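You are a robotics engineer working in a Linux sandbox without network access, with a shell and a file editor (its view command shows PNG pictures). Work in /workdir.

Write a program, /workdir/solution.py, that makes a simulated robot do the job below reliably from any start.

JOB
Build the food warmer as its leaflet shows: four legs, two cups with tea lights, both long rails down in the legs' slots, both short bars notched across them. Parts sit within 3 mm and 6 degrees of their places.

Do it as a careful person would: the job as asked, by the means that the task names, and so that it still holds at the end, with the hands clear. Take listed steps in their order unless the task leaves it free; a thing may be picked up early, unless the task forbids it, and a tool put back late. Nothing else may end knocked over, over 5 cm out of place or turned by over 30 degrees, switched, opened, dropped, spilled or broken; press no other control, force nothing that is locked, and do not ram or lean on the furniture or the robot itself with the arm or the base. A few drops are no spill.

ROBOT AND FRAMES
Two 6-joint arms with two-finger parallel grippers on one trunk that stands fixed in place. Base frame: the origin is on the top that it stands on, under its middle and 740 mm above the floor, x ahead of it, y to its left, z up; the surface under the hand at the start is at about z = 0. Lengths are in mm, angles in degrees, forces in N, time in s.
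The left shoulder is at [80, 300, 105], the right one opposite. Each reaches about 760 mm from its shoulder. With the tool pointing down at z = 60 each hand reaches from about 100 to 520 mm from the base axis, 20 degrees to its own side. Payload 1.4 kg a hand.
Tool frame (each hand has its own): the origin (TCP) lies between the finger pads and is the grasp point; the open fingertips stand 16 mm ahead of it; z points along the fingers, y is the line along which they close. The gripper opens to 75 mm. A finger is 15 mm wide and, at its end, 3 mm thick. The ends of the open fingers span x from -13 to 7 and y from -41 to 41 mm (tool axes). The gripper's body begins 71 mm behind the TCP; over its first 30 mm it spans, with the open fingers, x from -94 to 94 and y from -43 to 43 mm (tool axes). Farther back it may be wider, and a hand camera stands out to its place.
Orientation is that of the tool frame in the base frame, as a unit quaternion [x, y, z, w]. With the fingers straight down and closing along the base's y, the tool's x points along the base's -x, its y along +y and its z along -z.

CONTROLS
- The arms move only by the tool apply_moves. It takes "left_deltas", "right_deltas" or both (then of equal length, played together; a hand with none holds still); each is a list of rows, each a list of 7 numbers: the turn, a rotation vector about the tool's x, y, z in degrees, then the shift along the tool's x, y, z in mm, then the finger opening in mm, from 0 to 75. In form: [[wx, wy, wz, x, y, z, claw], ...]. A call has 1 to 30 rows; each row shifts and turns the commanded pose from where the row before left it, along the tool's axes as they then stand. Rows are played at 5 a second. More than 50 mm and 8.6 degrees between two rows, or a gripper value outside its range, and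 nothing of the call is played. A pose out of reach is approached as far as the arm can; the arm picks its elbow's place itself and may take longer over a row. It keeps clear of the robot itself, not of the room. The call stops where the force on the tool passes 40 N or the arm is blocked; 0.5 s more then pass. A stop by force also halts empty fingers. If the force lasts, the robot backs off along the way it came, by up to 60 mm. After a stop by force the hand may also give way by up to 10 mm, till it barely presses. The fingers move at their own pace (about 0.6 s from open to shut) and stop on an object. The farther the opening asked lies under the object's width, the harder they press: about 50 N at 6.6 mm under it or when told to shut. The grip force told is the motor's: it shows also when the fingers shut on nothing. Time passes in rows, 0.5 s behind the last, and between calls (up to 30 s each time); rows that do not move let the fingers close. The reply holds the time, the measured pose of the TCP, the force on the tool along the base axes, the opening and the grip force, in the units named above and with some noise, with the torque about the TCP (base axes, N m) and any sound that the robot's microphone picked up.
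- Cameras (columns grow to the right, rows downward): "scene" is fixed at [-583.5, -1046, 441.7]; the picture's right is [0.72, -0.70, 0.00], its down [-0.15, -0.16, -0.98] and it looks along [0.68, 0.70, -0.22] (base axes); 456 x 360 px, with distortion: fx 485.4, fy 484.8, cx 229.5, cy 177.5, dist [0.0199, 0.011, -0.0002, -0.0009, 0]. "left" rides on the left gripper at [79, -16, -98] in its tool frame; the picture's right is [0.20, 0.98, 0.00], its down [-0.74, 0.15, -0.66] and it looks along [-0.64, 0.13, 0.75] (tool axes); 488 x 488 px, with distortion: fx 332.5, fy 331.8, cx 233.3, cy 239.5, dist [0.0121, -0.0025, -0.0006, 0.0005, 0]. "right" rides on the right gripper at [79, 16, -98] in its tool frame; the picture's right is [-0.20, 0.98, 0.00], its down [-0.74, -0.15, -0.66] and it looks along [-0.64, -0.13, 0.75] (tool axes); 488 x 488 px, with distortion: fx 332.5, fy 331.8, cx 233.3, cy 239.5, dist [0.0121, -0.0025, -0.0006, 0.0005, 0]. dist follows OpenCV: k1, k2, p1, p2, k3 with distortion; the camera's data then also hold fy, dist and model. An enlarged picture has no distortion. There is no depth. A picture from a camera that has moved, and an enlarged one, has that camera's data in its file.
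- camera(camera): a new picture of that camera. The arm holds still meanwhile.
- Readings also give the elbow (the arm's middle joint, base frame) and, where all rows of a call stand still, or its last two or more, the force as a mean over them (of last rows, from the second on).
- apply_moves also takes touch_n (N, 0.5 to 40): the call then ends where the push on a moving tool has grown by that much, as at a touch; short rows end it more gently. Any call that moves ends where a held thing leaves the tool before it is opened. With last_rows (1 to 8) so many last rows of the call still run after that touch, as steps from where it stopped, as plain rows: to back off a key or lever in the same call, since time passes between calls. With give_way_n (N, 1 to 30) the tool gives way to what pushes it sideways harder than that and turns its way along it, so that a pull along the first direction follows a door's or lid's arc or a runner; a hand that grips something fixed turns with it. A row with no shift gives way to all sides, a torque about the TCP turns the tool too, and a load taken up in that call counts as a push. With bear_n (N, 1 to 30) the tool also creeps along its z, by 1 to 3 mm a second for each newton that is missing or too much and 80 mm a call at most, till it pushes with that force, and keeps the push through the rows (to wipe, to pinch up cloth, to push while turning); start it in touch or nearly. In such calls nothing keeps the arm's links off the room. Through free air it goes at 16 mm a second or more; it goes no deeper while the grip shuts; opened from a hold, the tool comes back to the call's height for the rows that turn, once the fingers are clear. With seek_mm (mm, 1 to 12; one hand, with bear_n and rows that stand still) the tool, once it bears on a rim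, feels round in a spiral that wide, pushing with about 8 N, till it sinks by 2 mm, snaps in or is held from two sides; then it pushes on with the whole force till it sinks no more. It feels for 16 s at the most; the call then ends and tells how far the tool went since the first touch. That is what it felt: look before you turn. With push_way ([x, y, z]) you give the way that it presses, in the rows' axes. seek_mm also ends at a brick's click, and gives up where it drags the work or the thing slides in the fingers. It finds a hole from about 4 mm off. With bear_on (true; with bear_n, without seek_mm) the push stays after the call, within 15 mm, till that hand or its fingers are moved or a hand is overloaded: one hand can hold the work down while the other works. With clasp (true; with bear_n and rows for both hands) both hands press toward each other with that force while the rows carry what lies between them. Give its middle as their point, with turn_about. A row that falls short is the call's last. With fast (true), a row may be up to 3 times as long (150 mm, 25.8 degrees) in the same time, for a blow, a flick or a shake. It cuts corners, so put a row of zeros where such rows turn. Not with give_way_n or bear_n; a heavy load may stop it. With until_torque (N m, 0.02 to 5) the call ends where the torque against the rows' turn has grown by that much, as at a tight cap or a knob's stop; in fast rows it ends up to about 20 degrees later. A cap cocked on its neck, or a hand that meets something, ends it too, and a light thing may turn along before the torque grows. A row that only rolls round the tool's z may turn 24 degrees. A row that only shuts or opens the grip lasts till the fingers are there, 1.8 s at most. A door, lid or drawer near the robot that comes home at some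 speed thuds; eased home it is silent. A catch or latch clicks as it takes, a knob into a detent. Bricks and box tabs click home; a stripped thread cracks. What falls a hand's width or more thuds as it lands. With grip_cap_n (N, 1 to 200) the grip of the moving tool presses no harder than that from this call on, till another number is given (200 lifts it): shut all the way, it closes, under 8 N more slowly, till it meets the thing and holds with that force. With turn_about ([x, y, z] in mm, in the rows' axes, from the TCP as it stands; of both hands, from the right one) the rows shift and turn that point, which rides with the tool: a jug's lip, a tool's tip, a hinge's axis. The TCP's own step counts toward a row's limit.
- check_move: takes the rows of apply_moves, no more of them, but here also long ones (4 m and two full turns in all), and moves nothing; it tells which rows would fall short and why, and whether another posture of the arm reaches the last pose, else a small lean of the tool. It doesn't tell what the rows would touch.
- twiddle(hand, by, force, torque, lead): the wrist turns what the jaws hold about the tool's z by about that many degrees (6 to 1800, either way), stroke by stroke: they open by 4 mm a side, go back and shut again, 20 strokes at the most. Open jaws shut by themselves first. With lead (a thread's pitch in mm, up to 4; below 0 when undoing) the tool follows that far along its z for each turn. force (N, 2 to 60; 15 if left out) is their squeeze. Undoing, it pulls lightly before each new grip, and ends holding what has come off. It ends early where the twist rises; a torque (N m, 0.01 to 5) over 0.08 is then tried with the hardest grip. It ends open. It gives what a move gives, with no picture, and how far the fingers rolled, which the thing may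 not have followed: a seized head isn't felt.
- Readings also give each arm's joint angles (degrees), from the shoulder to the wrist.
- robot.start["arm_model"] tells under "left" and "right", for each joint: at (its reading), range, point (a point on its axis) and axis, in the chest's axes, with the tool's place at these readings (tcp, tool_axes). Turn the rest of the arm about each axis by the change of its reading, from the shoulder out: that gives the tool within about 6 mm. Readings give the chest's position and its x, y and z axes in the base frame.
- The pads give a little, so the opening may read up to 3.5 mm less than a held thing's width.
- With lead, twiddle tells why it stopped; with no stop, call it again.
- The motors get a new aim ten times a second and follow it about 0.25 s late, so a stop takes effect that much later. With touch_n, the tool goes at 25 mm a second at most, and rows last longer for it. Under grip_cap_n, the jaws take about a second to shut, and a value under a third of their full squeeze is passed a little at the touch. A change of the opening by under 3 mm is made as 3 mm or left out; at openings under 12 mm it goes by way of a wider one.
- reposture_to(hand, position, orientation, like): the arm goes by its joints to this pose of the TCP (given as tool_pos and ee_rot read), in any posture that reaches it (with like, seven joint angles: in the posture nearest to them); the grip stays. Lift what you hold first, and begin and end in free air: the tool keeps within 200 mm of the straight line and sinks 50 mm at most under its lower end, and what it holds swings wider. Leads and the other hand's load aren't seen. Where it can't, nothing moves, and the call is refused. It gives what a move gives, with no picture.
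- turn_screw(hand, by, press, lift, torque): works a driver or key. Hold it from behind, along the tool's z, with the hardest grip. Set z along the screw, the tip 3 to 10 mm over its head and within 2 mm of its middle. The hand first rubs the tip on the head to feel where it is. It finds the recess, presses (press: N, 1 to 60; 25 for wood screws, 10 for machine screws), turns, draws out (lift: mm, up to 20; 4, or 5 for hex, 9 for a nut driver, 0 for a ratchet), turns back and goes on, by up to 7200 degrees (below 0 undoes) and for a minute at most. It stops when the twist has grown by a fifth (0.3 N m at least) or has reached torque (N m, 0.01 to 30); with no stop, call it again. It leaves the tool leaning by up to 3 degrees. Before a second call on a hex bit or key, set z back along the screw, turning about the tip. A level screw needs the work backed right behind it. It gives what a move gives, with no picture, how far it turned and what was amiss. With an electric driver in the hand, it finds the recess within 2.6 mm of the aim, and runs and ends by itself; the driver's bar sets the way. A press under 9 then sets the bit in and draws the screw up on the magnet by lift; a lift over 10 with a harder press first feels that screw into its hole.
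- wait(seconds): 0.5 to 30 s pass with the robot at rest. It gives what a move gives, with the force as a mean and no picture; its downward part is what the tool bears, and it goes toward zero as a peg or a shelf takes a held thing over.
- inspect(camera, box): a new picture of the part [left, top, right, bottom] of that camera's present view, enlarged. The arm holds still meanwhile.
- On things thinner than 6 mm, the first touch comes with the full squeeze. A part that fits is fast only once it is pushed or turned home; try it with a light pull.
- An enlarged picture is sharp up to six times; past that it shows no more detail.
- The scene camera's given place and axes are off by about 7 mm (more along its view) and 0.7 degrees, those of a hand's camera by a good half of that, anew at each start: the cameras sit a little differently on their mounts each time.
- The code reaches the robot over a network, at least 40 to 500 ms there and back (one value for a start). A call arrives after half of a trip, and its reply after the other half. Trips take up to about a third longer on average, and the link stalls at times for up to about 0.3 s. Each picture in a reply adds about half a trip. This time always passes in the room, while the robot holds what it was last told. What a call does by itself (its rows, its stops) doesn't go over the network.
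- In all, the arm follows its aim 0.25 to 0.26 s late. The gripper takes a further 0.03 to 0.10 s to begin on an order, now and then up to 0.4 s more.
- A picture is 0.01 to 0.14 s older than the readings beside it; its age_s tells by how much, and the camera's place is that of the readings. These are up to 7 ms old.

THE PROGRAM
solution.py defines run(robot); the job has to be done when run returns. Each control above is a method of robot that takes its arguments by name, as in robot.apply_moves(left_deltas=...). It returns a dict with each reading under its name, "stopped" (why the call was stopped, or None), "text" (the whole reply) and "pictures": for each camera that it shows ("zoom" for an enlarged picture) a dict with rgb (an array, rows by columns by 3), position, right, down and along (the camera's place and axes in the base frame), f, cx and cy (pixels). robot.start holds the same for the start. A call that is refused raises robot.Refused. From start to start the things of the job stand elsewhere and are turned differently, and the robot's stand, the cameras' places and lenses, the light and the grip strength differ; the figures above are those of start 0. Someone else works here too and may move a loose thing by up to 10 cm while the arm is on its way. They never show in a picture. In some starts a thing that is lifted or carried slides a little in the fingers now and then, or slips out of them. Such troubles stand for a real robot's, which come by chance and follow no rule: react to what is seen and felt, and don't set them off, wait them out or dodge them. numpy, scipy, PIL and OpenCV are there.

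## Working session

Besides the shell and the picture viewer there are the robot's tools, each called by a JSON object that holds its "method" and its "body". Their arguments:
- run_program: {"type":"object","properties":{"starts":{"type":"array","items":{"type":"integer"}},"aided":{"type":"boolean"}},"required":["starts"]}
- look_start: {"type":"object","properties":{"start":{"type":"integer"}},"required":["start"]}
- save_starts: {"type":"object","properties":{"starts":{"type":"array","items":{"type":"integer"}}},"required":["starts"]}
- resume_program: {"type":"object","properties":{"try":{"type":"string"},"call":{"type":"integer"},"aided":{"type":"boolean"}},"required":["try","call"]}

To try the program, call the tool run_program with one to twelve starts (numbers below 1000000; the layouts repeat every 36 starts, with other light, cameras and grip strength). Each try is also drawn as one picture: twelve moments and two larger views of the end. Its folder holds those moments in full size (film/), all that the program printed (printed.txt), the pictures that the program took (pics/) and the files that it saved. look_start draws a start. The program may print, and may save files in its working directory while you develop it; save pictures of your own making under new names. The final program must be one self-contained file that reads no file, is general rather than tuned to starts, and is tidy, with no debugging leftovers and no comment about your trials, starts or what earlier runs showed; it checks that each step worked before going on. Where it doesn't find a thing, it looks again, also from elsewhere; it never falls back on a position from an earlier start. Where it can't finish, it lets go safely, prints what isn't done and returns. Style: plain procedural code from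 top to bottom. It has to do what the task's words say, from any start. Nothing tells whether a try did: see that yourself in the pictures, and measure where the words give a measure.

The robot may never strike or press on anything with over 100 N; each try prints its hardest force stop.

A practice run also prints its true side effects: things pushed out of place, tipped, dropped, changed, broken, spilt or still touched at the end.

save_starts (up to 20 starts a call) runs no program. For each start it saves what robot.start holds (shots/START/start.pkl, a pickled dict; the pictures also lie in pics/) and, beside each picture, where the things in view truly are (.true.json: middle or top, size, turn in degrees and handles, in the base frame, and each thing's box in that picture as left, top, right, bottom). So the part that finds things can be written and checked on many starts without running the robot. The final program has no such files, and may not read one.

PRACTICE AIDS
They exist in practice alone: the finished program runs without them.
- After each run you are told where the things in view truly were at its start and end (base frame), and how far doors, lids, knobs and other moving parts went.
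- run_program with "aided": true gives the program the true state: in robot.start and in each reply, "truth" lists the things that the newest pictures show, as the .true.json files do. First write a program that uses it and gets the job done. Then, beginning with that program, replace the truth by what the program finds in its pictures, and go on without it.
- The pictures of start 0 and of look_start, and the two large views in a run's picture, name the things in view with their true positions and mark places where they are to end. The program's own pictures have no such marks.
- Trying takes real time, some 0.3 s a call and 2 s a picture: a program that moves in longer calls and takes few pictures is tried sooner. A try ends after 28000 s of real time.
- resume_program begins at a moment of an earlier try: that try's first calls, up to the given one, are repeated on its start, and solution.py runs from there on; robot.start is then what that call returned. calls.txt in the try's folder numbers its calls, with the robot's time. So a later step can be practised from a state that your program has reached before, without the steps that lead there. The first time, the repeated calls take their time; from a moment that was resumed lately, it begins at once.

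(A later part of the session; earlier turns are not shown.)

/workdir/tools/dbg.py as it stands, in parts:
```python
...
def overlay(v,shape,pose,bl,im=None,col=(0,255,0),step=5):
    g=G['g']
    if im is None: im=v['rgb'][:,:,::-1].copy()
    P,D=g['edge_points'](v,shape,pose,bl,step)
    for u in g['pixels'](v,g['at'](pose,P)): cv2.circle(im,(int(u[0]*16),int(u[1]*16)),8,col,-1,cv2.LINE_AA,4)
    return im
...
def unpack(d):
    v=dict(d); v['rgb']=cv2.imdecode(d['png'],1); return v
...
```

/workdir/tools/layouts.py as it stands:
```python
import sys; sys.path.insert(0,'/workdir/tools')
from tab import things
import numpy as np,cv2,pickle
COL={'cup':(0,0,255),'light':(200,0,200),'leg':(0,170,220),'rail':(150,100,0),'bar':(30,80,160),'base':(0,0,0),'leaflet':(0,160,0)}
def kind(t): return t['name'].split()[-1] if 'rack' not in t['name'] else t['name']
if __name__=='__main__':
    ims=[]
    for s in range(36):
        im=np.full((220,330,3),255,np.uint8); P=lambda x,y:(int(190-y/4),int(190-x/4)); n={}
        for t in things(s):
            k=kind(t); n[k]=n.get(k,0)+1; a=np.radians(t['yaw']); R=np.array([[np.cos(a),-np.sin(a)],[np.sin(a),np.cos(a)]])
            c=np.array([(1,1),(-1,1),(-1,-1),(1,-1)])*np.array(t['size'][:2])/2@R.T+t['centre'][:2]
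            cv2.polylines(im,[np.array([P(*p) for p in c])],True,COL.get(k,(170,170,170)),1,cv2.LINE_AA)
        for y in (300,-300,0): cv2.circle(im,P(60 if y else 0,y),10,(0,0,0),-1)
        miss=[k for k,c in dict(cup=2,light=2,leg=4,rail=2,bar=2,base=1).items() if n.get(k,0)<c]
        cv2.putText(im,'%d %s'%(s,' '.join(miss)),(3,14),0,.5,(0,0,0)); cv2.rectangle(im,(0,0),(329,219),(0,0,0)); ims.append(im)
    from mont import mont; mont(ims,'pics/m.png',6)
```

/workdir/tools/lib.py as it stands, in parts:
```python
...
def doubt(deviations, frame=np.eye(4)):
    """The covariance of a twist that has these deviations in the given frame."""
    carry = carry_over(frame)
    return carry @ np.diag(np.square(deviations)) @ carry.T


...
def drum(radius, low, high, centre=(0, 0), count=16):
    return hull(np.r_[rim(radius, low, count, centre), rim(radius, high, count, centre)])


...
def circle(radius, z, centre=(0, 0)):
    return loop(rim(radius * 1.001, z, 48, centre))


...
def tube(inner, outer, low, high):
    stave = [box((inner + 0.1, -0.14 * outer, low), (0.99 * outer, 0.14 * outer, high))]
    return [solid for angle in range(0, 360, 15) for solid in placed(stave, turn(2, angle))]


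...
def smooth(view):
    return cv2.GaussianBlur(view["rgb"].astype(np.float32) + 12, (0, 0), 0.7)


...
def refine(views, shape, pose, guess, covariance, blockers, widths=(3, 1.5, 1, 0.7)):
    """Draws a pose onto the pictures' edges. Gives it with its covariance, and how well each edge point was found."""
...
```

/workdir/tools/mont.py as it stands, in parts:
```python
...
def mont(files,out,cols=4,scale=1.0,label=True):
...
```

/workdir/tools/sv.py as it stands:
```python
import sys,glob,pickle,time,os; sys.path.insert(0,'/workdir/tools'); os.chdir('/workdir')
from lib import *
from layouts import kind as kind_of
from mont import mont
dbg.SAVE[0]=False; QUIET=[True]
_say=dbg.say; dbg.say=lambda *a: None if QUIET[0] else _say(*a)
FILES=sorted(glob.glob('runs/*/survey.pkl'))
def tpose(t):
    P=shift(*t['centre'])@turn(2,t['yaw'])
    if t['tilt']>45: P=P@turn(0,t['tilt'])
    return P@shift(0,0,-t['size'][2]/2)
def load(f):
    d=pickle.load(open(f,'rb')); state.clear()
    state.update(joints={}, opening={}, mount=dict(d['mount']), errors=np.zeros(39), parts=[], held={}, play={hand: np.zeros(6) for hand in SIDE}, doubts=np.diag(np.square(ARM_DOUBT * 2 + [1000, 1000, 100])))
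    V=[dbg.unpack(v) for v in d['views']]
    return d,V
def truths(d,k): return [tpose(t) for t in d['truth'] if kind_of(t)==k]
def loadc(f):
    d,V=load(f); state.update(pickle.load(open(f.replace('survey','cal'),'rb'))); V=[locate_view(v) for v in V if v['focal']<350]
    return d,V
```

{"method": "run_program", "body": {"starts": [0,3,7,10], "aided": true}}

```text
start 0: the program ran to its end; ended at 619 s after 421 calls; force stops 0; side effects: warmer light0 is still touched; picture: runs/020_start0/film.png
truly, at the start (base frame, mm): cast iron warmer base middle [347.0, 20.0, 18.0], turned -80.0 degrees; slotted brass leg middle [424.0, 292.0, 52.0], turned -104.0 degrees; slotted brass leg middle [486.0, 277.0, 52.0], turned -14.0 degrees; slotted brass leg middle [409.0, 230.0, 52.0], turned -14.0 degrees; slotted brass leg middle [471.0, 215.0, 52.0], turned -104.0 degrees; long steel rail middle [233.0, -299.0, 12.0], turned -96.0 degrees; short copper bar middle [139.0, -109.0, 12.0], turned -102.0 degrees; red candle cup middle [305.0, 284.0, 10.0], turned 53.0 degrees; tea light middle [156.0, 156.0, 12.0], turned 61.0 degrees; long steel rail middle [520.0, 27.0, 12.0], turned -79.0 degrees; short copper bar middle [350.0, -273.0, 20.0], turned -91.0 degrees; red candle cup middle [207.0, -82.0, 10.0], turned 89.0 degrees; tea light middle [317.0, 365.0, 12.0], turned 96.0 degrees; bar rack middle [370.0, -273.0, 9.0], turned -91.0 degrees; leg rack middle [447.0, 254.0, 14.0], turned -104.0 degrees; warmer leaflet middle [583.0, -315.0, 133.0], turned -90.0 degrees
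truly, at the end (base frame, mm): cast iron warmer base middle [347.0, 20.0, 18.0], turned -80.0 degrees; slotted brass leg middle [471.0, 215.0, 52.0], turned -104.0 degrees; long steel rail middle [233.0, -299.0, 12.0], turned -96.0 degrees; short copper bar middle [139.0, -109.0, 12.0], turned -102.0 degrees; red candle cup middle [354.0, -19.0, 23.0], turned 25.0 degrees; tea light middle [248.0, -411.0, 316.0], turned -156.0 degrees; long steel rail middle [520.0, 27.0, 12.0], turned -79.0 degrees; short copper bar middle [350.0, -273.0, 20.0], turned -91.0 degrees; red candle cup middle [339.0, 59.0, 23.0], turned 99.0 degrees; tea light middle [355.0, -18.0, 30.0], turned 27.0 degrees; white nozzle middle [311.0, -486.0, 28.0], turned -90.0 degrees; square post middle [435.0, -545.0, 104.0], turned -90.0 degrees; nozzle cradle middle [321.0, -485.0, 14.0], turned -90.0 degrees; bar rack middle [370.0, -273.0, 9.0], turned -91.0 degrees; round plunger rod middle [435.0, -595.0, 72.0], turned -90.0 degrees; nozzle clip middle [237.0, -620.0, 14.0], turned -90.0 degrees
a cup is no longer where it was
the base is no longer where it was
a light is not where it was put
the base is no longer where it was
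the base is no longer where it was
placed 2

start 3: the program crashed; ended at 783 s after 604 calls; force stops 4, the hardest at 45 N; side effects: warmer light0 is still touched; warmer rack is still touched; picture: runs/020_start3/film.png
truly, at the start (base frame, mm): cast iron warmer base middle [316.0, 23.0, 18.0], turned -89.0 degrees; slotted brass leg middle [423.0, 266.0, 52.0], turned -107.0 degrees; slotted brass leg middle [484.0, 247.0, 52.0], turned -17.0 degrees; slotted brass leg middle [404.0, 205.0, 52.0], turned -17.0 degrees; slotted brass leg middle [466.0, 186.0, 52.0], turned -107.0 degrees; long steel rail middle [373.0, -227.0, 20.0], turned -110.0 degrees; short copper bar middle [113.0, -136.0, 12.0], turned -90.0 degrees; red candle cup middle [308.0, 222.0, 10.0], turned -44.0 degrees; tea light middle [331.0, 312.0, 12.0], turned -158.0 degrees; long steel rail middle [410.0, -240.0, 20.0], turned -110.0 degrees; short copper bar middle [242.0, -353.0, 12.0], turned 30.0 degrees; red candle cup middle [475.0, 2.0, 10.0], turned 111.0 degrees; tea light middle [115.0, 31.0, 12.0], turned -59.0 degrees; leg rack middle [444.0, 226.0, 14.0], turned -107.0 degrees; bar rack middle [354.0, -220.0, 9.0], turned -110.0 degrees; warmer leaflet middle [583.0, -315.0, 133.0], turned -90.0 degrees
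truly, at the end (base frame, mm): cast iron warmer base middle [316.0, 23.0, 18.0], turned -89.0 degrees; slotted brass leg middle [424.0, 259.0, 52.0], turned -105.0 degrees; slotted brass leg middle [486.0, 242.0, 52.0], turned -15.0 degrees; slotted brass leg middle [408.0, 197.0, 52.0], turned -15.0 degrees; slotted brass leg middle [469.0, 180.0, 52.0], turned -105.0 degrees; long steel rail middle [373.0, -227.0, 20.0], turned -110.0 degrees; short copper bar middle [113.0, -136.0, 12.0], turned -90.0 degrees; red candle cup middle [316.0, -17.0, 23.0], turned 1.0 degrees; tea light middle [309.0, 329.0, 12.0], turned -167.0 degrees; long steel rail middle [410.0, -240.0, 20.0], turned -110.0 degrees; short copper bar middle [242.0, -353.0, 12.0], turned 30.0 degrees; red candle cup middle [315.0, 63.0, 23.0], turned 96.0 degrees; tea light middle [309.0, 329.0, 36.0], turned 12.0 degrees; leg rack middle [447.0, 220.0, 14.0], turned -105.0 degrees; white nozzle middle [311.0, -486.0, 28.0], turned -90.0 degrees; square post middle [435.0, -545.0, 104.0], turned -90.0 degrees
a light does not sit in its place
the left arm was stopped: stopped in row 2 (left hand): the arm was blocked (hand on something outside); the commanded pose is now the measured one
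the left arm was stopped: stopped in row 4 (left hand): the force on the tool passed its limit at 45 N (the readings are from after the stop); the commanded pose is now the measured one
the left arm was stopped: stopped in row 6 (left hand): the force on the tool passed its limit at 40 N (the readings are from after the stop); the commanded pose is now the measured one
the left arm was stopped: stopped in row 5 (left hand): the force on the tool passed its limit at 40 N (the readings are from after the stop); the commanded pose is now the measured one
Traceback (most recent call last):
  File "solution.py", line 1469, in run
    try: _run(dbg.Wrap(robot))
         ~~~~^^^^^^^^^^^^^^^^^
  File "solution.py", line 1461, in run
    park(hand)
    ~~~~^^^^^^
  File "solution.py", line 1026, in park
    travel(hand, parked(hand))
    ~~~~~~^^^^^^^^^^^^^^^^^^^^
  File "solution.py", line 1014, in travel
    lead(hand, up, free=False)
    ~~~~^^^^^^^^^^^^^^^^^^^^^^
  File "solution.py", line 950, in lead
    play(hand, np.where(moving, aims, resting), **options)
    ~~~~^^^^^^^^^^^^^^^^^^^^^^^^^^^^^^^^^^^^^^^^^^^^^^^^^^
  File "solution.py", line 934, in play
    raise RuntimeError(f"the {hand} arm was stopped: {reply['stopped']}")
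RuntimeError: the left arm was stopped: stopped in row 4 (left hand): the force on the tool passed its limit at 40 N (the readings are from after the stop); the commanded pose is now the measured one

start 7: the program ran to its end; ended at 1050 s after 656 calls; force stops 0; side effects: warmer light0 is still touched; picture: runs/020_start7/film.png
truly, at the start (base frame, mm): cast iron warmer base middle [342.0, 30.0, 18.0], turned -90.0 degrees; slotted brass leg middle [385.0, 272.0, 52.0], turned -67.0 degrees; slotted brass leg middle [444.0, 298.0, 52.0], turned 23.0 degrees; slotted brass leg middle [410.0, 214.0, 52.0], turned 23.0 degrees; slotted brass leg middle [469.0, 239.0, 52.0], turned -67.0 degrees; long steel rail middle [337.0, -244.0, 20.0], turned -70.0 degrees; short copper bar middle [262.0, -271.0, 20.0], turned -70.0 degrees; red candle cup middle [279.0, 222.0, 10.0], turned -139.0 degrees; tea light middle [303.0, 296.0, 12.0], turned 97.0 degrees; long steel rail middle [436.0, -254.0, 12.0], turned -92.0 degrees; short copper bar middle [211.0, 31.0, 12.0], turned -71.0 degrees; red candle cup middle [493.0, -36.0, 10.0], turned 154.0 degrees; tea light middle [134.0, -66.0, 12.0], turned 157.0 degrees; leg rack middle [427.0, 256.0, 14.0], turned -67.0 degrees; bar rack middle [318.0, -250.0, 9.0], turned -70.0 degrees; warmer leaflet middle [583.0, -315.0, 133.0], turned -90.0 degrees
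truly, at the end (base frame, mm): cast iron warmer base middle [342.0, 30.0, 18.0], turned -90.0 degrees; slotted brass leg middle [444.0, 298.0, 52.0], turned 23.0 degrees; slotted brass leg middle [410.0, 214.0, 52.0], turned 23.0 degrees; slotted brass leg middle [469.0, 239.0, 52.0], turned -67.0 degrees; long steel rail middle [337.0, -244.0, 20.0], turned -70.0 degrees; short copper bar middle [262.0, -271.0, 20.0], turned -70.0 degrees; red candle cup middle [341.0, 70.0, 23.0], turned -15.0 degrees; tea light middle [255.0, 413.0, 308.0], turned -88.0 degrees; long steel rail middle [436.0, -254.0, 12.0], turned -92.0 degrees; short copper bar middle [199.0, 26.0, 3.0], turned -73.0 degrees; red candle cup middle [525.0, -70.0, 10.0], turned 161.0 degrees; tea light middle [340.0, 71.0, 30.0], turned -176.0 degrees; white nozzle middle [311.0, -486.0, 28.0], turned -90.0 degrees; square post middle [435.0, -545.0, 104.0], turned -90.0 degrees; nozzle cradle middle [321.0, -485.0, 14.0], turned -90.0 degrees; bar rack middle [318.0, -250.0, 9.0], turned -70.0 degrees
the base is no longer where it was
the base is no longer where it was
the right arm was stopped: stopped in row 6 (right hand): the held thing left the tool; the commanded pose is now the measured one
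a light does not sit in its place
the base is no longer where it was
placed 2

start 10: the program ran to its end; ended at 723 s after 534 calls; force stops 0; side effects: warmer leg0 is still touched; picture: runs/020_start10/film.png
truly, at the start (base frame, mm): cast iron warmer base middle [367.0, 36.0, 18.0], turned 169.0 degrees; slotted brass leg middle [321.0, 249.0, 52.0], turned -85.0 degrees; slotted brass leg middle [385.0, 254.0, 52.0], turned 5.0 degrees; slotted brass leg middle [327.0, 185.0, 52.0], turned 5.0 degrees; slotted brass leg middle [391.0, 191.0, 52.0], turned -85.0 degrees; long steel rail middle [350.0, -216.0, 20.0], turned -66.0 degrees; short copper bar middle [161.0, -81.0, 12.0], turned -74.0 degrees; red candle cup middle [254.0, 238.0, 10.0], turned -174.0 degrees; tea light middle [178.0, 139.0, 12.0], turned -46.0 degrees; long steel rail middle [386.0, -200.0, 20.0], turned -66.0 degrees; short copper bar middle [174.0, -257.0, 12.0], turned -95.0 degrees; red candle cup middle [404.0, 329.0, 10.0], turned 160.0 degrees; tea light middle [265.0, 340.0, 12.0], turned -73.0 degrees; leg rack middle [356.0, 220.0, 14.0], turned -85.0 degrees; bar rack middle [332.0, -225.0, 9.0], turned -66.0 degrees; warmer leaflet middle [579.0, -291.0, 133.0], turned -91.0 degrees
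truly, at the end (base frame, mm): cast iron warmer base middle [367.0, 36.0, 18.0], turned 169.0 degrees; slotted brass leg middle [249.0, 413.0, 306.0], turned 78.0 degrees; slotted brass leg middle [445.0, -35.0, 57.0], turned -11.0 degrees; slotted brass leg middle [327.0, 185.0, 52.0], turned 5.0 degrees; slotted brass leg middle [391.0, 191.0, 52.0], turned -85.0 degrees; long steel rail middle [350.0, -216.0, 20.0], turned -66.0 degrees; short copper bar middle [161.0, -81.0, 12.0], turned -74.0 degrees; red candle cup middle [408.0, 28.0, 23.0], turned 145.0 degrees; tea light middle [329.0, 44.0, 30.0], turned -31.0 degrees; long steel rail middle [386.0, -200.0, 20.0], turned -66.0 degrees; short copper bar middle [174.0, -257.0, 12.0], turned -95.0 degrees; red candle cup middle [329.0, 44.0, 23.0], turned 57.0 degrees; tea light middle [408.0, 28.0, 30.0], turned -129.0 degrees; white nozzle middle [311.0, -486.0, 28.0], turned -90.0 degrees; square post middle [435.0, -545.0, 104.0], turned -90.0 degrees; nozzle cradle middle [321.0, -485.0, 14.0], turned -90.0 degrees
a light does not sit in its place
the fingers missed a light
the base is no longer where it was
the base is no longer where it was
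the base is no longer where it was
placed 5
```

```bash
cd /workdir; f=runs/020_start0/dbg.txt; n=$(grep -n "errors" $f | head -1 | cut -d: -f1); head -$n $f | grep "warmer\|PARTS\|errors" | cut -c1-600| tail -16; tail -n +$n $f | grep -v "candidate" | sed 's/ sd \[.*//' | cut -c1-150 | head -120
```

```text
[ 58   94s] fit 10 warmer share 0.76 off [-0.69  0.52  0.27 -0.21  0.01  0.3 ] sd [0.25 0.12 0.38 0.17 0.15 0.07]
[ 60   99s] fit 11 warmer share 0.69 off [ 0.41 -2.17 -0.78 -0.43  0.02 -0.1 ] sd [0.44 0.3  0.44 0.17 0.12 0.1 ]
[ 62  103s] fit 12 warmer share 0.73 off [ 0.24 -0.07 -0.   -0.09 -0.06 -0.04] sd [0.1  0.22 0.25 0.13 0.12 0.07]
[ 64  107s] fit 13 warmer share 0.68 off [-0.54 -1.84 -2.71 -0.42  0.37 -0.14] sd [0.24 0.36 0.46 0.15 0.14 0.1 ]
[ 66  111s] fit 14 warmer share 0.71 off [-0.2  -1.4  -5.08 -0.43 -0.78  0.68] sd [0.36 0.49 0.89 0.29 0.34 0.18]
[ 66  111s] fit 15 warmer share 0.71 off [-0.24 -0.16  1.46  0.03 -0.04 -0.17] sd [0.26 0.41 0.99 0.33 0.37 0.16]
[ 66  111s] fit 16 warmer share 0.69 off [ 1.26 -1.6  -2.   -0.25 -0.44 -0.06] sd [0.45 0.3  0.99 0.32 0.28 0.13]
[ 66  111s] fit 17 warmer share 0.69 off [ 0.3   0.17 -0.78 -0.17 -0.07 -0.07] sd [0.27 0.66 0.86 0.26 0.3  0.17]
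[ 68  116s] fit 18 warmer share 0.66 off [ 0.73 -1.78  1.58 -0.11 -0.02  0.03] sd [0.1  0.08 0.25 0.19 0.21 0.06]
[ 70  121s] fit 19 warmer share 0.71 off [-0.63  3.2   4.16  0.59  0.32 -0.14] sd [0.11 0.08 0.25 0.16 0.16 0.05]
[ 72  126s] fit 20 warmer share 0.69 off [ 0.02 -1.24 -2.57 -0.43 -0.33 -0.05] sd [0.17 0.44 0.4  0.15 0.15 0.12]
[ 74  130s] fit 21 warmer share 0.70 off [-0.73 -0.67  0.14 -0.09 -0.01 -0.  ] sd [0.18 0.28 0.3  0.13 0.12 0.08]
[ 76  135s] fit 22 warmer share 0.71 off [-0.42  0.91  0.56  0.05 -0.09  0.11] sd [0.12 0.18 0.33 0.17 0.16 0.08]
[ 78  138s] fit 23 warmer share 0.70 off [-2.86  0.77  1.05  0.26  0.37  0.11] sd [0.21 0.35 0.33 0.13 0.12 0.09]
[ 80  165s] PARTS cup(210,-83) e[ 3. -1. -1.] y0 t1 cup(311,285) e[ 6.  1. -2.] y0 t0 light(160,154) e[ 4. -2. -4.] y0 t1 light(325,365) e[ 8. -0. -4.] y0 t0 leg(431,290) e[ 7. -2. -2.] y-3 t1 leg(420,231) e[11.  1.  0.] y-0 t0 leg(476,214) e[ 5. -1. -3.] y-1 t0 leg(497,276) e[11. -1. -1.] y1 t0 rail(236,-300) e[ 3. -1.  5.] y-0 t0 rail(523,25) e[ 3. -2.  2.] y-0 t1 bar(354,-275) e[ 4. -2. -4.] y-0 t2 bar(143,-108) e[4. 1. 2.] y-0 t3 base [351.34  18.81 -80.25]
[ 80  168s] errors [-1.11  2.18 -2.2   0.11 -0.59 -0.   -0.56  0.6  -0.97 -1.21  0.85 -2.23 -0.84 -0.15  0.19  0.11 -0.25 -0.03] [ 0.16 -2.1  -1.11 -0.02 -0.55 -0.   -0.63  0.77 -0.56 -0.11  1.17  0.3  -0.51 -0.    0.43 -0.21 -0.19  0.  ]
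[ 80  168s] errors [-1.11  2.18 -2.2   0.11 -0.59 -0.   -0.56  0.6  -0.97 -1.21  0.85 -2.23 -0.84 -0.15  0.19  0.11 -0.25 -0.03] [ 0.16 -2.1  -1.11 -0
[ 80  169s] jobs cup [('right', 0, np.float64(4.3)), ('right', 1, np.float64(4.4))]
[ 80  169s] travel right gap 30 0 1 0 [56.32 -8.52 28.87 56.81 -3.06 10.28]
[ 82  185s] fit 120 cup share 0.77 off [ 1.88 -0.1   0.21 -0.27 -1.33  0.01]
[ 83  186s] fit 121 cup share 0.71 off [-1.82  0.68  1.64  0.06  0.69 -0.  ]
[ 83  186s] sight 0.71 cup(210,-82) e[ 3. -0.  1.] y0 t0
[ 85  189s] fit 122 cup share 0.75 off [ 1.37 -0.89 -1.06  0.02 -0.59  0.  ]
[ 86  190s] fit 123 cup share 0.63 off [-2.42  0.05  0.97 -0.09  0.91 -0.  ]
[ 86  190s] sight 0.63 cup(209,-84) e[ 2. -2.  1.] y0 t0
[ 86  190s] settle 0 [-0.6   0.12 -0.67 -0.07 -0.12  0.02]
[ 88  192s] settle 1 [ 0.25 -0.45 -0.7   0.05 -0.04  0.02]
[ 89  194s] gripped cup 46.20 21.20
[ 90  197s] travel right gap 30 0 1 0 [ 52.18  39.11 -26.58  63.89  -0.19  -3.32]
[ 93  202s] fit 124 cup share 0.68 off [ 0.81  0.21  0.78 -0.06 -0.44 -0.01]
[ 93  202s] fit 125 warmer share 0.56 off [-1.08 -0.95 -0.21  0.25  0.46  0.08]
[103  218s] settle 9 [-0.55 -0.26  0.23  0.47  0.2  -0.2 ]
[105  220s] fit 126 cup share 0.71 off [-0.26  0.03  0.19  0.02  0.11  0.02]
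[105  221s] fit 127 warmer share 0.61 off [-0.4  -0.2   0.75 -0.05  0.17  0.11]
[105  221s] hover [ 0.43  0.39 -0.56 -0.49 -0.29  0.2 ]
[106  223s] stroke [ 0.62  0.67  8.72 -1.02 -0.91  3.99]
[107  224s] stroke [ 0.7   0.66  8.27 -1.02 -0.86  3.99]
[108  226s] stroke [ 0.47  0.89  7.02 -1.01 -0.7   4.01]
[110  228s] fit 128 cup share 0.73 off [ 0.05 -0.01 -0.05  0.   -0.02 -0.04]
[110  228s] fit 129 warmer share 0.62 off [-0.39 -0.49  0.28 -0.07  0.02  0.07]
[110  228s] PASSED cup 6.10 height 7.26 [ 0.64  0.5   7.26 -0.97 -0.82  3.97]
[126  248s] settle 14 [ 0.09  0.09 -0.5  -0.55  0.13  0.2 ]
[128  250s] fit 130 cup share 0.71 off [ 0.02  0.02 -0.01  0.02  0.   -0.03]
[128  250s] fit 131 warmer share 0.60 off [-0.16 -0.39 -0.34 -0.1   0.04 -0.01]
[128  250s] hover [-0.1   0.1   0.76  0.54 -0.1  -0.2 ]
[129  252s] stroke [ 1.49 -0.01  8.67  1.07 -0.79 -4.05]
[130  253s] stroke [ 1.36 -0.1   5.45  1.06 -0.47 -3.97]
[131  254s] stroke [ 1.61 -0.12  5.16  1.06 -0.46 -3.97]
[133  256s] fit 132 cup share 0.73 off [-0.02  0.    0.01 -0.    0.    0.06]
[133  257s] fit 133 warmer share 0.63 off [-0.01 -0.14 -0.73 -0.08  0.01  0.06]
[133  257s] PASSED cup 6.10 height 5.66 [ 1.58  0.04  5.66  1.08 -0.47 -3.98]
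[141  269s] settle 6 [-0.46  0.16  0.52  0.54  0.15 -0.19]
[143  270s] fit 134 cup share 0.73 off [-0.   -0.01  0.02 -0.01 -0.02 -0.04]
[143  270s] fit 135 warmer share 0.62 off [-0.03  0.12  0.55  0.09  0.04 -0.13]
[143  271s] hover [ 0.47  0.17 -1.1  -0.5  -0.17  0.2 ]
[144  272s] settle 1 [-0.59 -0.02  0.34  0.52  0.15 -0.21]
[146  274s] fit 136 cup share 0.71 off [ 0.   -0.01 -0.01 -0.   -0.    0.01]
[146  274s] fit 137 warmer share 0.58 off [ 0.27  0.05  0.32 -0.08 -0.07 -0.07]
[146  274s] hover [ 0.86  0.27 -0.23 -0.53 -0.23  0.2 ]
[147  276s] stroke [ 0.52  0.42  7.83 -1.11 -0.64  4.2 ]
[148  278s] stroke [-0.11  0.41  3.5  -1.06 -0.07  4.2 ]
[149  280s] down [ 0.   -0.91  0.01  0.2  -0.28 -0.05]
[151  282s] fit 138 cup share 0.87 off [-0.05  0.04  0.04  0.05  0.02  0.04]
[151  282s] fit 139 warmer share 0.63 off [ 0.23 -0.15 -0.44 -0.07 -0.03  0.11]
[151  282s] PASSED cup 6.10 height 0.75 [ 0.17 -1.09  0.75  0.23 -0.24 -0.18]
[157  291s] fit 140 cup share 0.74 off [ 0.95 -1.56  1.48 -0.05 -0.33  0.  ]
[157  291s] fit 141 warmer share 0.57 off [ 0.41  0.3   0.41  0.02  0.11 -0.12]
[157  291s] CHECK cup 0.74 [0.18 1.21 0.59 0.19 0.06 0.22]
[157  291s] jobs cup [('left', 0, np.float64(4.5))]
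[157  291s] travel right gap 30 0 1 0 [-60. -36.   8.  81.  24. 108.]
[159  297s] travel left gap 30 0 1 0 [ -3.85 -11.66  32.38  57.65   0.44  -1.94]
[161  302s] fit 142 cup share 0.07 off [-0.94  1.85 -0.56  0.12  0.17 -0.  ]
[162  304s] fit 143 cup share 0.02 off [-0.05  0.35  0.34  0.18 -0.01  0.  ]
[162  304s] sight 0.02 cup(310,286) e[ 5.  2. -3.] y0 t179
[162  304s] TROUBLE a cup is no longer where it was
[162  304s] travel left gap 30 0 1 0 [ 14.56 -26.7   26.6   77.78 -11.24 -73.28]
[164  307s] travel left gap 30 0 1 0 [-16.19 -27.65  26.36  79.54   6.   105.8 ]
[166  313s] travel left gap 30 0 1 0 [-11.44 -19.6   18.27  81.38   3.77  16.24]
[168  316s] fit 144 cup share 0.71 off [ 0.13  1.34 -3.98 -0.21 -0.24 -0.  ]
[168  316s] fit 145 cup share 0.69 off [-1.47  1.73 -3.05 -0.34 -0.12  0.  ]
[168  316s] fit 146 cup share 0.37 off [ 1.79  1.19 -5.96 -0.16  0.08 -0.  ]
[168  316s] fit 147 cup share 0.45 off [ 7.61  1.42  1.27 -0.32  0.21 -0.  ]
[168  316s] fit 148 cup share 0.45 off [-0.95 -2.13  1.79  0.05 -0.09  0.  ]
[168  316s] PARTS cup(345,58) e[ 4. -1.  0.] y0 t0 light(160,154) e[ 4. -2. -4.] y0 t1 light(325,365) e[ 8. -0. -4.] y0 t0 leg(431,290) e[ 7. -2. -2.]
[168  316s] jobs cup [('left', 0, np.float64(5.0))]
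[168  316s] travel left gap 30 0 1 0 [-19.61  -8.7   30.45  56.48  -3.49  11.76]
[170  318s] fit 149 cup share 0.76 off [-0.3   0.22  2.83  0.1  -0.69 -0.  ]
[171  319s] fit 150 cup share 0.72 off [-2.47 -0.04  2.23  0.02  0.99  0.  ]
[171  319s] sight 0.72 cup(306,207) e[ 6. -0.  1.] y0 t0
[173  322s] fit 151 cup share 0.77 off [ 2.2   0.29 -1.31  0.17 -0.82  0.  ]
[174  323s] fit 152 cup share 0.65 off [-2.69 -0.31  1.51 -0.2   1.02 -0.  ]
[174  323s] sight 0.65 cup(305,207) e[5. 0. 1.] y0 t0
[174  323s] settle 0 [-0.56  0.04 -0.59 -0.05 -0.17  0.03]
[177  326s] settle 2 [ 0.49 -0.    0.1   0.07  0.17 -0.11]
[178  328s] gripped cup 45.60 23.20
[179  331s] travel left gap 30 1 1 1 [-46.37  34.08 -17.86  61.96  -2.01   5.31]
[184  339s] fit 153 cup share 0.72 off [ 1.35 -0.   -0.76 -0.08  0.31 -0.03]
[184  339s] fit 154 warmer share 0.39 off [-1.11 -0.69 -1.6   0.83  0.09  0.18]
[184  339s] TROUBLE the base is no longer where it was
[184  339s] travel left gap 30 1 1 0 [-23.6   14.63 -11.33  81.38 -21.57 -90.1 ]
[187  347s] travel left gap 30 0 1 0 [-59.76   6.6   -0.74  73.98  15.53  93.01]
[189  354s] travel left gap 30 0 1 0 [-42.71  10.63 -10.99  78.67  -2.99  19.44]
[191  359s] fit 155 warmer share 0.55 off [-2.18  1.03  0.66  0.12 -0.2   0.04]
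[191  359s] travel left gap 30 0 1 0 [-46.27  33.65 -17.37  61.57  -2.02   5.54]
[194  364s] fit 156 cup share 0.71 off [ 0.06  0.01 -0.02  0.   -0.03  0.06]
[194  364s] fit 157 warmer share 0.57 off [ 0.3  -1.22  0.58 -0.02 -0.09  0.11]
[197  368s] settle 2 [-0.95  0.04 -0.13 -0.12 -0.19  0.04]
[199  370s] fit 158 cup share 0.72 off [-0.07 -0.03  0.05 -0.04  0.02  0.  ]
[199  370s] fit 159 warmer share 0.58 off [ 0.71 -0.03  0.03  0.12 -0.09  0.09]
[199  371s] hover [-0.38  0.04  0.28  0.05  0.27 -0.04]
[200  372s] stroke [-0.63  0.06  5.24  0.11  0.68 -0.81]
[201  373s] stroke [-1.19 -0.2   3.91  0.09  0.93 -0.84]
[202  375s] down [-0.55 -0.15  0.62 -0.04  0.19  0.04]
[204  377s] fit 160 cup share 0.88 off [-0.03 -0.02  0.09 -0.02 -0.21  0.05]
[204  377s] fit 161 warmer share 0.61 off [ 0.49  0.39  0.06  0.08 -0.03  0.14]
[204  377s] PASSED cup 6.10 height 0.67 [-0.89 -0.52  0.67 -0.07 -0.05  0.  ]
[210  384s] fit 162 cup share 0.85 off [-1.04 -0.37  0.91 -0.14 -0.29 -0.  ]
[210  384s] fit 163 warmer share 0.60 off [-0.15  0.16 -0.01  0.02 -0.17  0.08]
[210  384s] CHECK cup 0.85 [-0.2  -0.73  0.86  0.07 -0.18  0.02]
[210  384s] jobs light [('left', 2, np.float64(4.9)), ('left', 3, np.float64(4.8))]
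[210  384s] travel left gap 30 3 1 2 [13.66 -7.26 28.32 57.15 -0.35  0.39]
[214  390s] fit 164 light share 0.59 off [-1.31  2.12  4.12  0.33  2.21  0.  ]
[215  391s] fit 165 light share 0.50 off [-4.36 -0.03  2.17  0.02 -0.24  0.01]
[215  391s] sight 0.50 light(320,365) e[3. 0. 3.] y0 t2
[217  393s] fit 166 light share 0.63 off [ 3.59 -0.5  -0.13  0.95  0.37  0.03]
[218  394s] fit 167 light share 0.45 off [-1.27  0.03  0.45 -1.17 -0.89 -0.03]
[218  394s] sight 0.45 light(322,366) e[5. 1. 3.] y0 t1
[219  395s] settle 1 [ 0.14  0.23 -0.29 -0.03  0.12 -0.03]
[222  398s] settle 2 [-0.12 -0.07 -0.51 -0.2  -0.23  0.15]
[223  400s] gripped light 36.80 14.70
[224  403s] travel left gap 30 6 1 5 [-46.42  34.13 -21.91  65.83  -2.01   5.26]
[229  411s] fit 168 light share 0.56 off [ 1.7  -0.31  1.59  0.18 -0.93  0.  ]
[229  411s] fit 169 warmer share 0.41 off [-2.48 -2.11 -0.34  0.36  0.42  0.12]
[233  417s] settle 3 [ 0.61  0.16 -0.34  0.03 -0.01 -0.05]
[235  419s] fit 170 light share 0.62 off [ 0.21  0.06 -0.14  0.22 -0.06 -0.02]
[235  419s] fit 171 warmer share 0.54 off [ 0.7   0.67  1.16 -0.28  0.19  0.41]
```

```bash
cd /workdir; cat tools/mont.py; cat > tools/fm.py <<'E'
import sys,glob,cv2; sys.path.insert(0,'/workdir/tools')
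from mont import mont
d=sys.argv[1]; ims=[]
for a in sys.argv[3:]:
    n,_,i=a.partition('.'); ims+=[cv2.imread(f) for f in sorted(glob.glob('%s/fits/%03d_%s_*.jpg'%(d,int(n),i or '*')))]
mont(ims,'/workdir/pics/m.png',int(sys.argv[2]))
E
python tools/fm.py runs/020_start0 3 121.0 123.0 126.0 127 154 165.0 170.0
```

```text
import sys,cv2,numpy as np
def mont(files,out,cols=4,scale=1.0,label=True):
    ims=[]
    for f in files:
        im=cv2.imread(f) if isinstance(f,str) else f
        if scale!=1: im=cv2.resize(im,None,fx=scale,fy=scale,interpolation=cv2.INTER_AREA if scale<1 else cv2.INTER_CUBIC)
        im=im.copy()
        if label and isinstance(f,str): cv2.putText(im,'/'.join(f.split('/')[-3:])[-40:],(3,12),0,0.4,(0,255,255),1)
        ims.append(im)
    h=max(i.shape[0] for i in ims); w=max(i.shape[1] for i in ims)
    rows=(len(ims)+cols-1)//cols
    M=np.zeros((rows*h,cols*w,3),np.uint8)
    for k,i in enumerate(ims): M[k//cols*h:k//cols*h+i.shape[0],k%cols*w:k%cols*w+i.shape[1]]=i
    cv2.imwrite(out,M)
if __name__=='__main__':
    mont(sys.argv[4:],sys.argv[1],int(sys.argv[2]),float(sys.argv[3]))
```

View /workdir/pics/m.png

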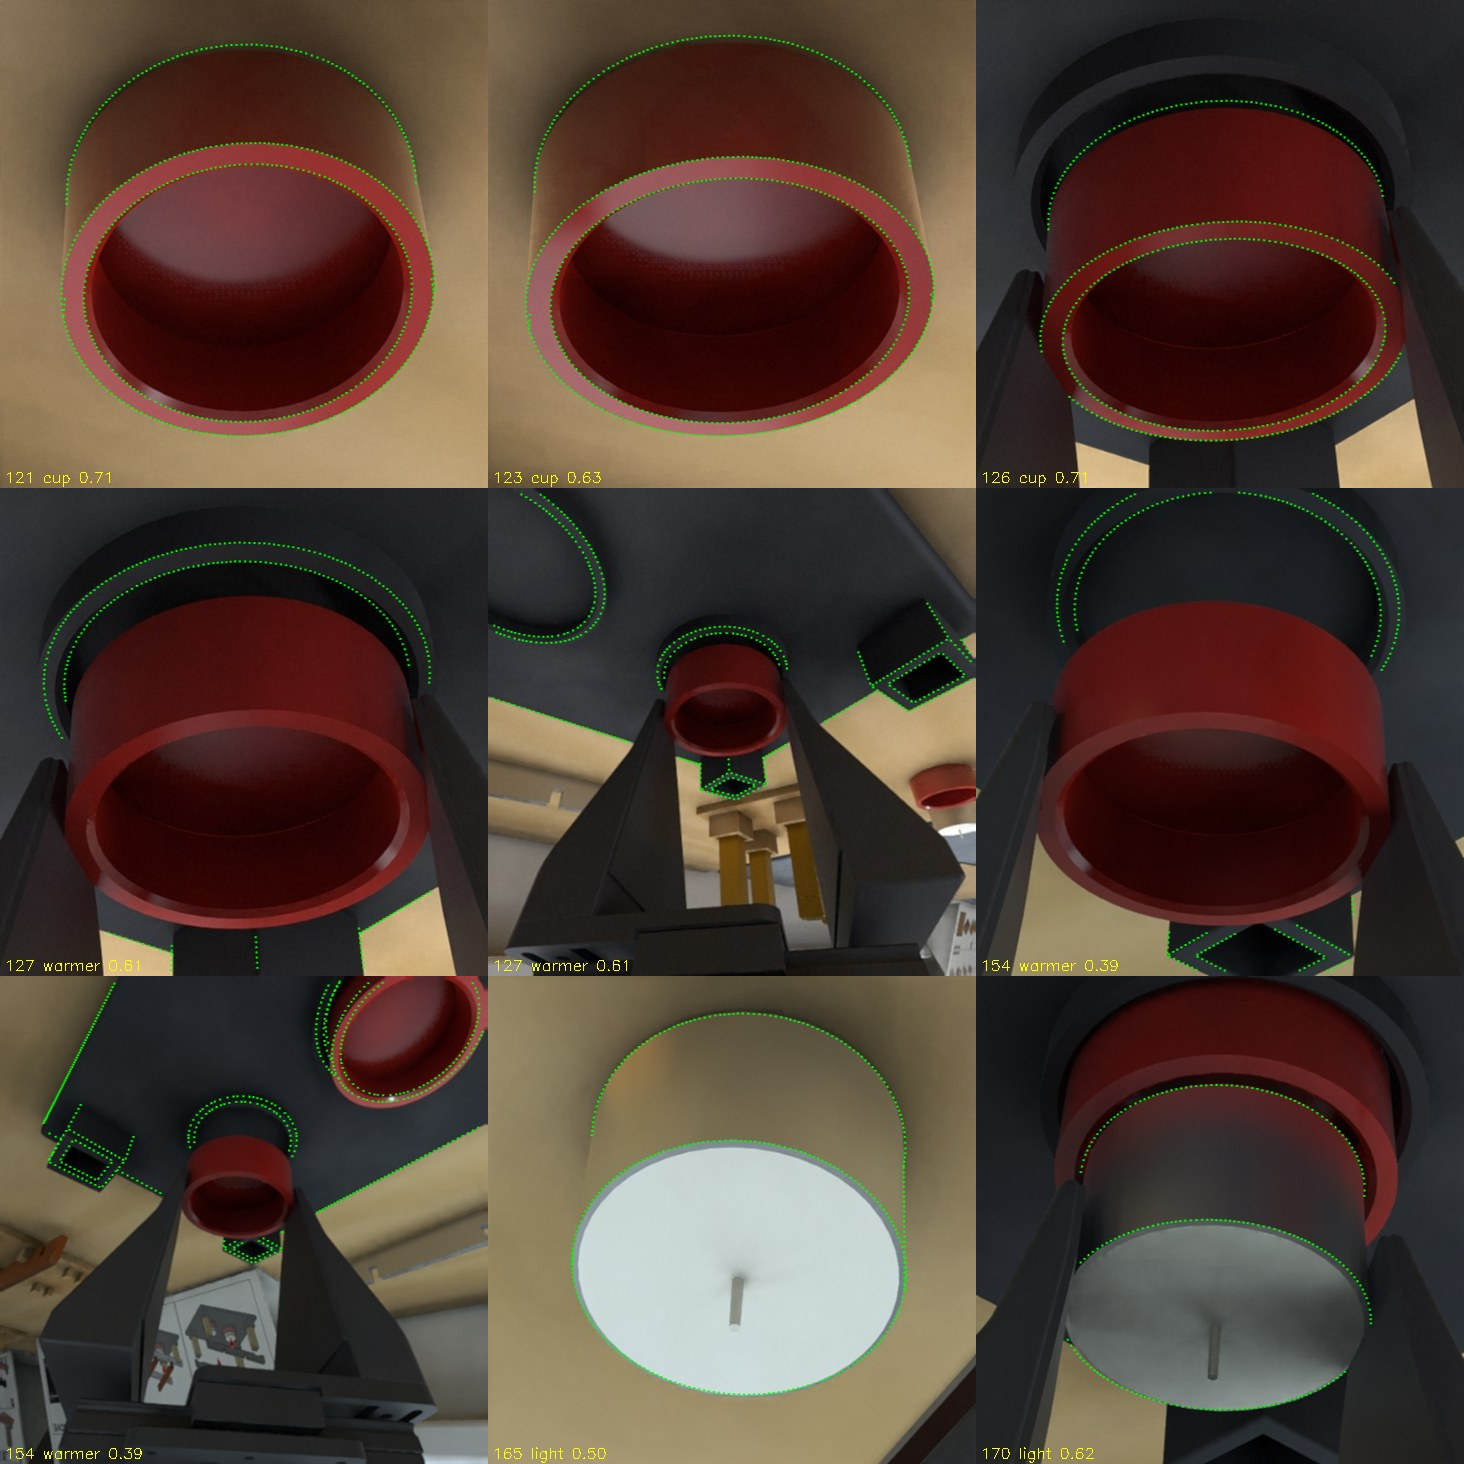

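```bash
cd /workdir; cat > tools/shp.py <<'E'
from sv import *
from scipy.optimize import minimize
def loadfits(pat,kind,minshare=0.45,zoom=True,limit=14):
    out=[]
    for f in sorted(glob.glob(pat)):
        d=pickle.load(open(f,'rb'))
        if d['kind']==kind and d['res'][2]>minshare and (d['views'][0]['focal']>600)==zoom: d['f']=f; out.append(d)
    out=out[::max(1,len(out)//limit)]
    for d in out:
        d['views']=[dbg.unpack(d['views'][0])]; d['views'][0]['image']=smooth(d['views'][0])
    return out
def tune(D,make,x0,cov,iters=120,step=0.3):
    def cost(x):
        e,s=make(*x); sh=(np.array(e),s); tot=[]
        for d in D:
            P,_,v=refine(d['views'],sh,d['res'][0],d['res'][0],cov,d['blockers'],(2,1,.7)); tot.append(v.mean())
        return -np.mean(tot)
    for _ in range(2):
        e,s=make(*x0)
        for d in D: d['res']=refine(d['views'],(np.array(e),s),d['res'][0],d['res'][0],cov,d['blockers'],(8,5,3,2,1,.7))
        r=minimize(cost,x0,method='Nelder-Mead',options=dict(maxfev=iters//2,initial_simplex=np.r_[[x0],x0+step*np.eye(len(x0))])); x0=r.x
        print(r.x,r.fun)
    e,s=make(*x0)
    return x0,[dbg.overlay(d['views'][0],(np.array(e),s),refine(d['views'],(np.array(e),s),d['res'][0],d['res'][0],cov,d['blockers'],(2,1,.7))[0],d['blockers'][0]) for d in D]
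if __name__=='__main__':
    cov=doubt((3,3,3,3,3,.1))
    D=loadfits('runs/020_*/fits/*.pkl','cup'); print(len(D))
    x,a=tune(D,lambda ri,rb,zb,zi:(circle(23.5,20)+circle(ri,20)+circle(rb,zb)+circle(19.8,zi),tube(19.8,23.5,1.5,18.5)+[drum(23,1.5,2.7)]),np.array([20.7,23.5,1.2,19.]),cov)
    D=loadfits('runs/020_*/fits/*.pkl','light',0.4); print(len(D))
    x,b=tune(D,lambda h,rw,rb:(circle(19,h)+circle(rw,h)+circle(rb,0),[drum(18.9,0,h-.1,count=32)]),np.array([20.,18.3,19]),cov,step=.6)
    mont(a[:3]+b[:6],'pics/m.png',3,0.8)
E
python tools/shp.py; grep -h '"tea light"' -A12 shots/0/pics/000_left.true.json | tr -d ' \n' | cut -c1-300
```

```text
16
[20.74 23.51  1.47 19.12] -0.5045635237687118
[20.69 23.06  1.65 19.36] -0.4922057005926788
15
[20.22 19.   18.51] -0.840266108178726
[20.18 19.   18.49] -0.7308589763838274
{"time_s":0.0,"things":[{"name":"castironwarmerbase","centre":[347.0,20.0,18.0],"size":[224.0,160.0,35.0],"yaw":-80.0,"tilt":0,"foot_top_z":[0.0,35.0],"box":[-23,34,-13,67]},{"name":"slottedbrassleg","centre":[424.0,292.0,52.0],"size":[18.0,18.0,88.0],"yaw":-104.0,"tilt":0,"foot_top_z":[8.0,96.0],"b
```

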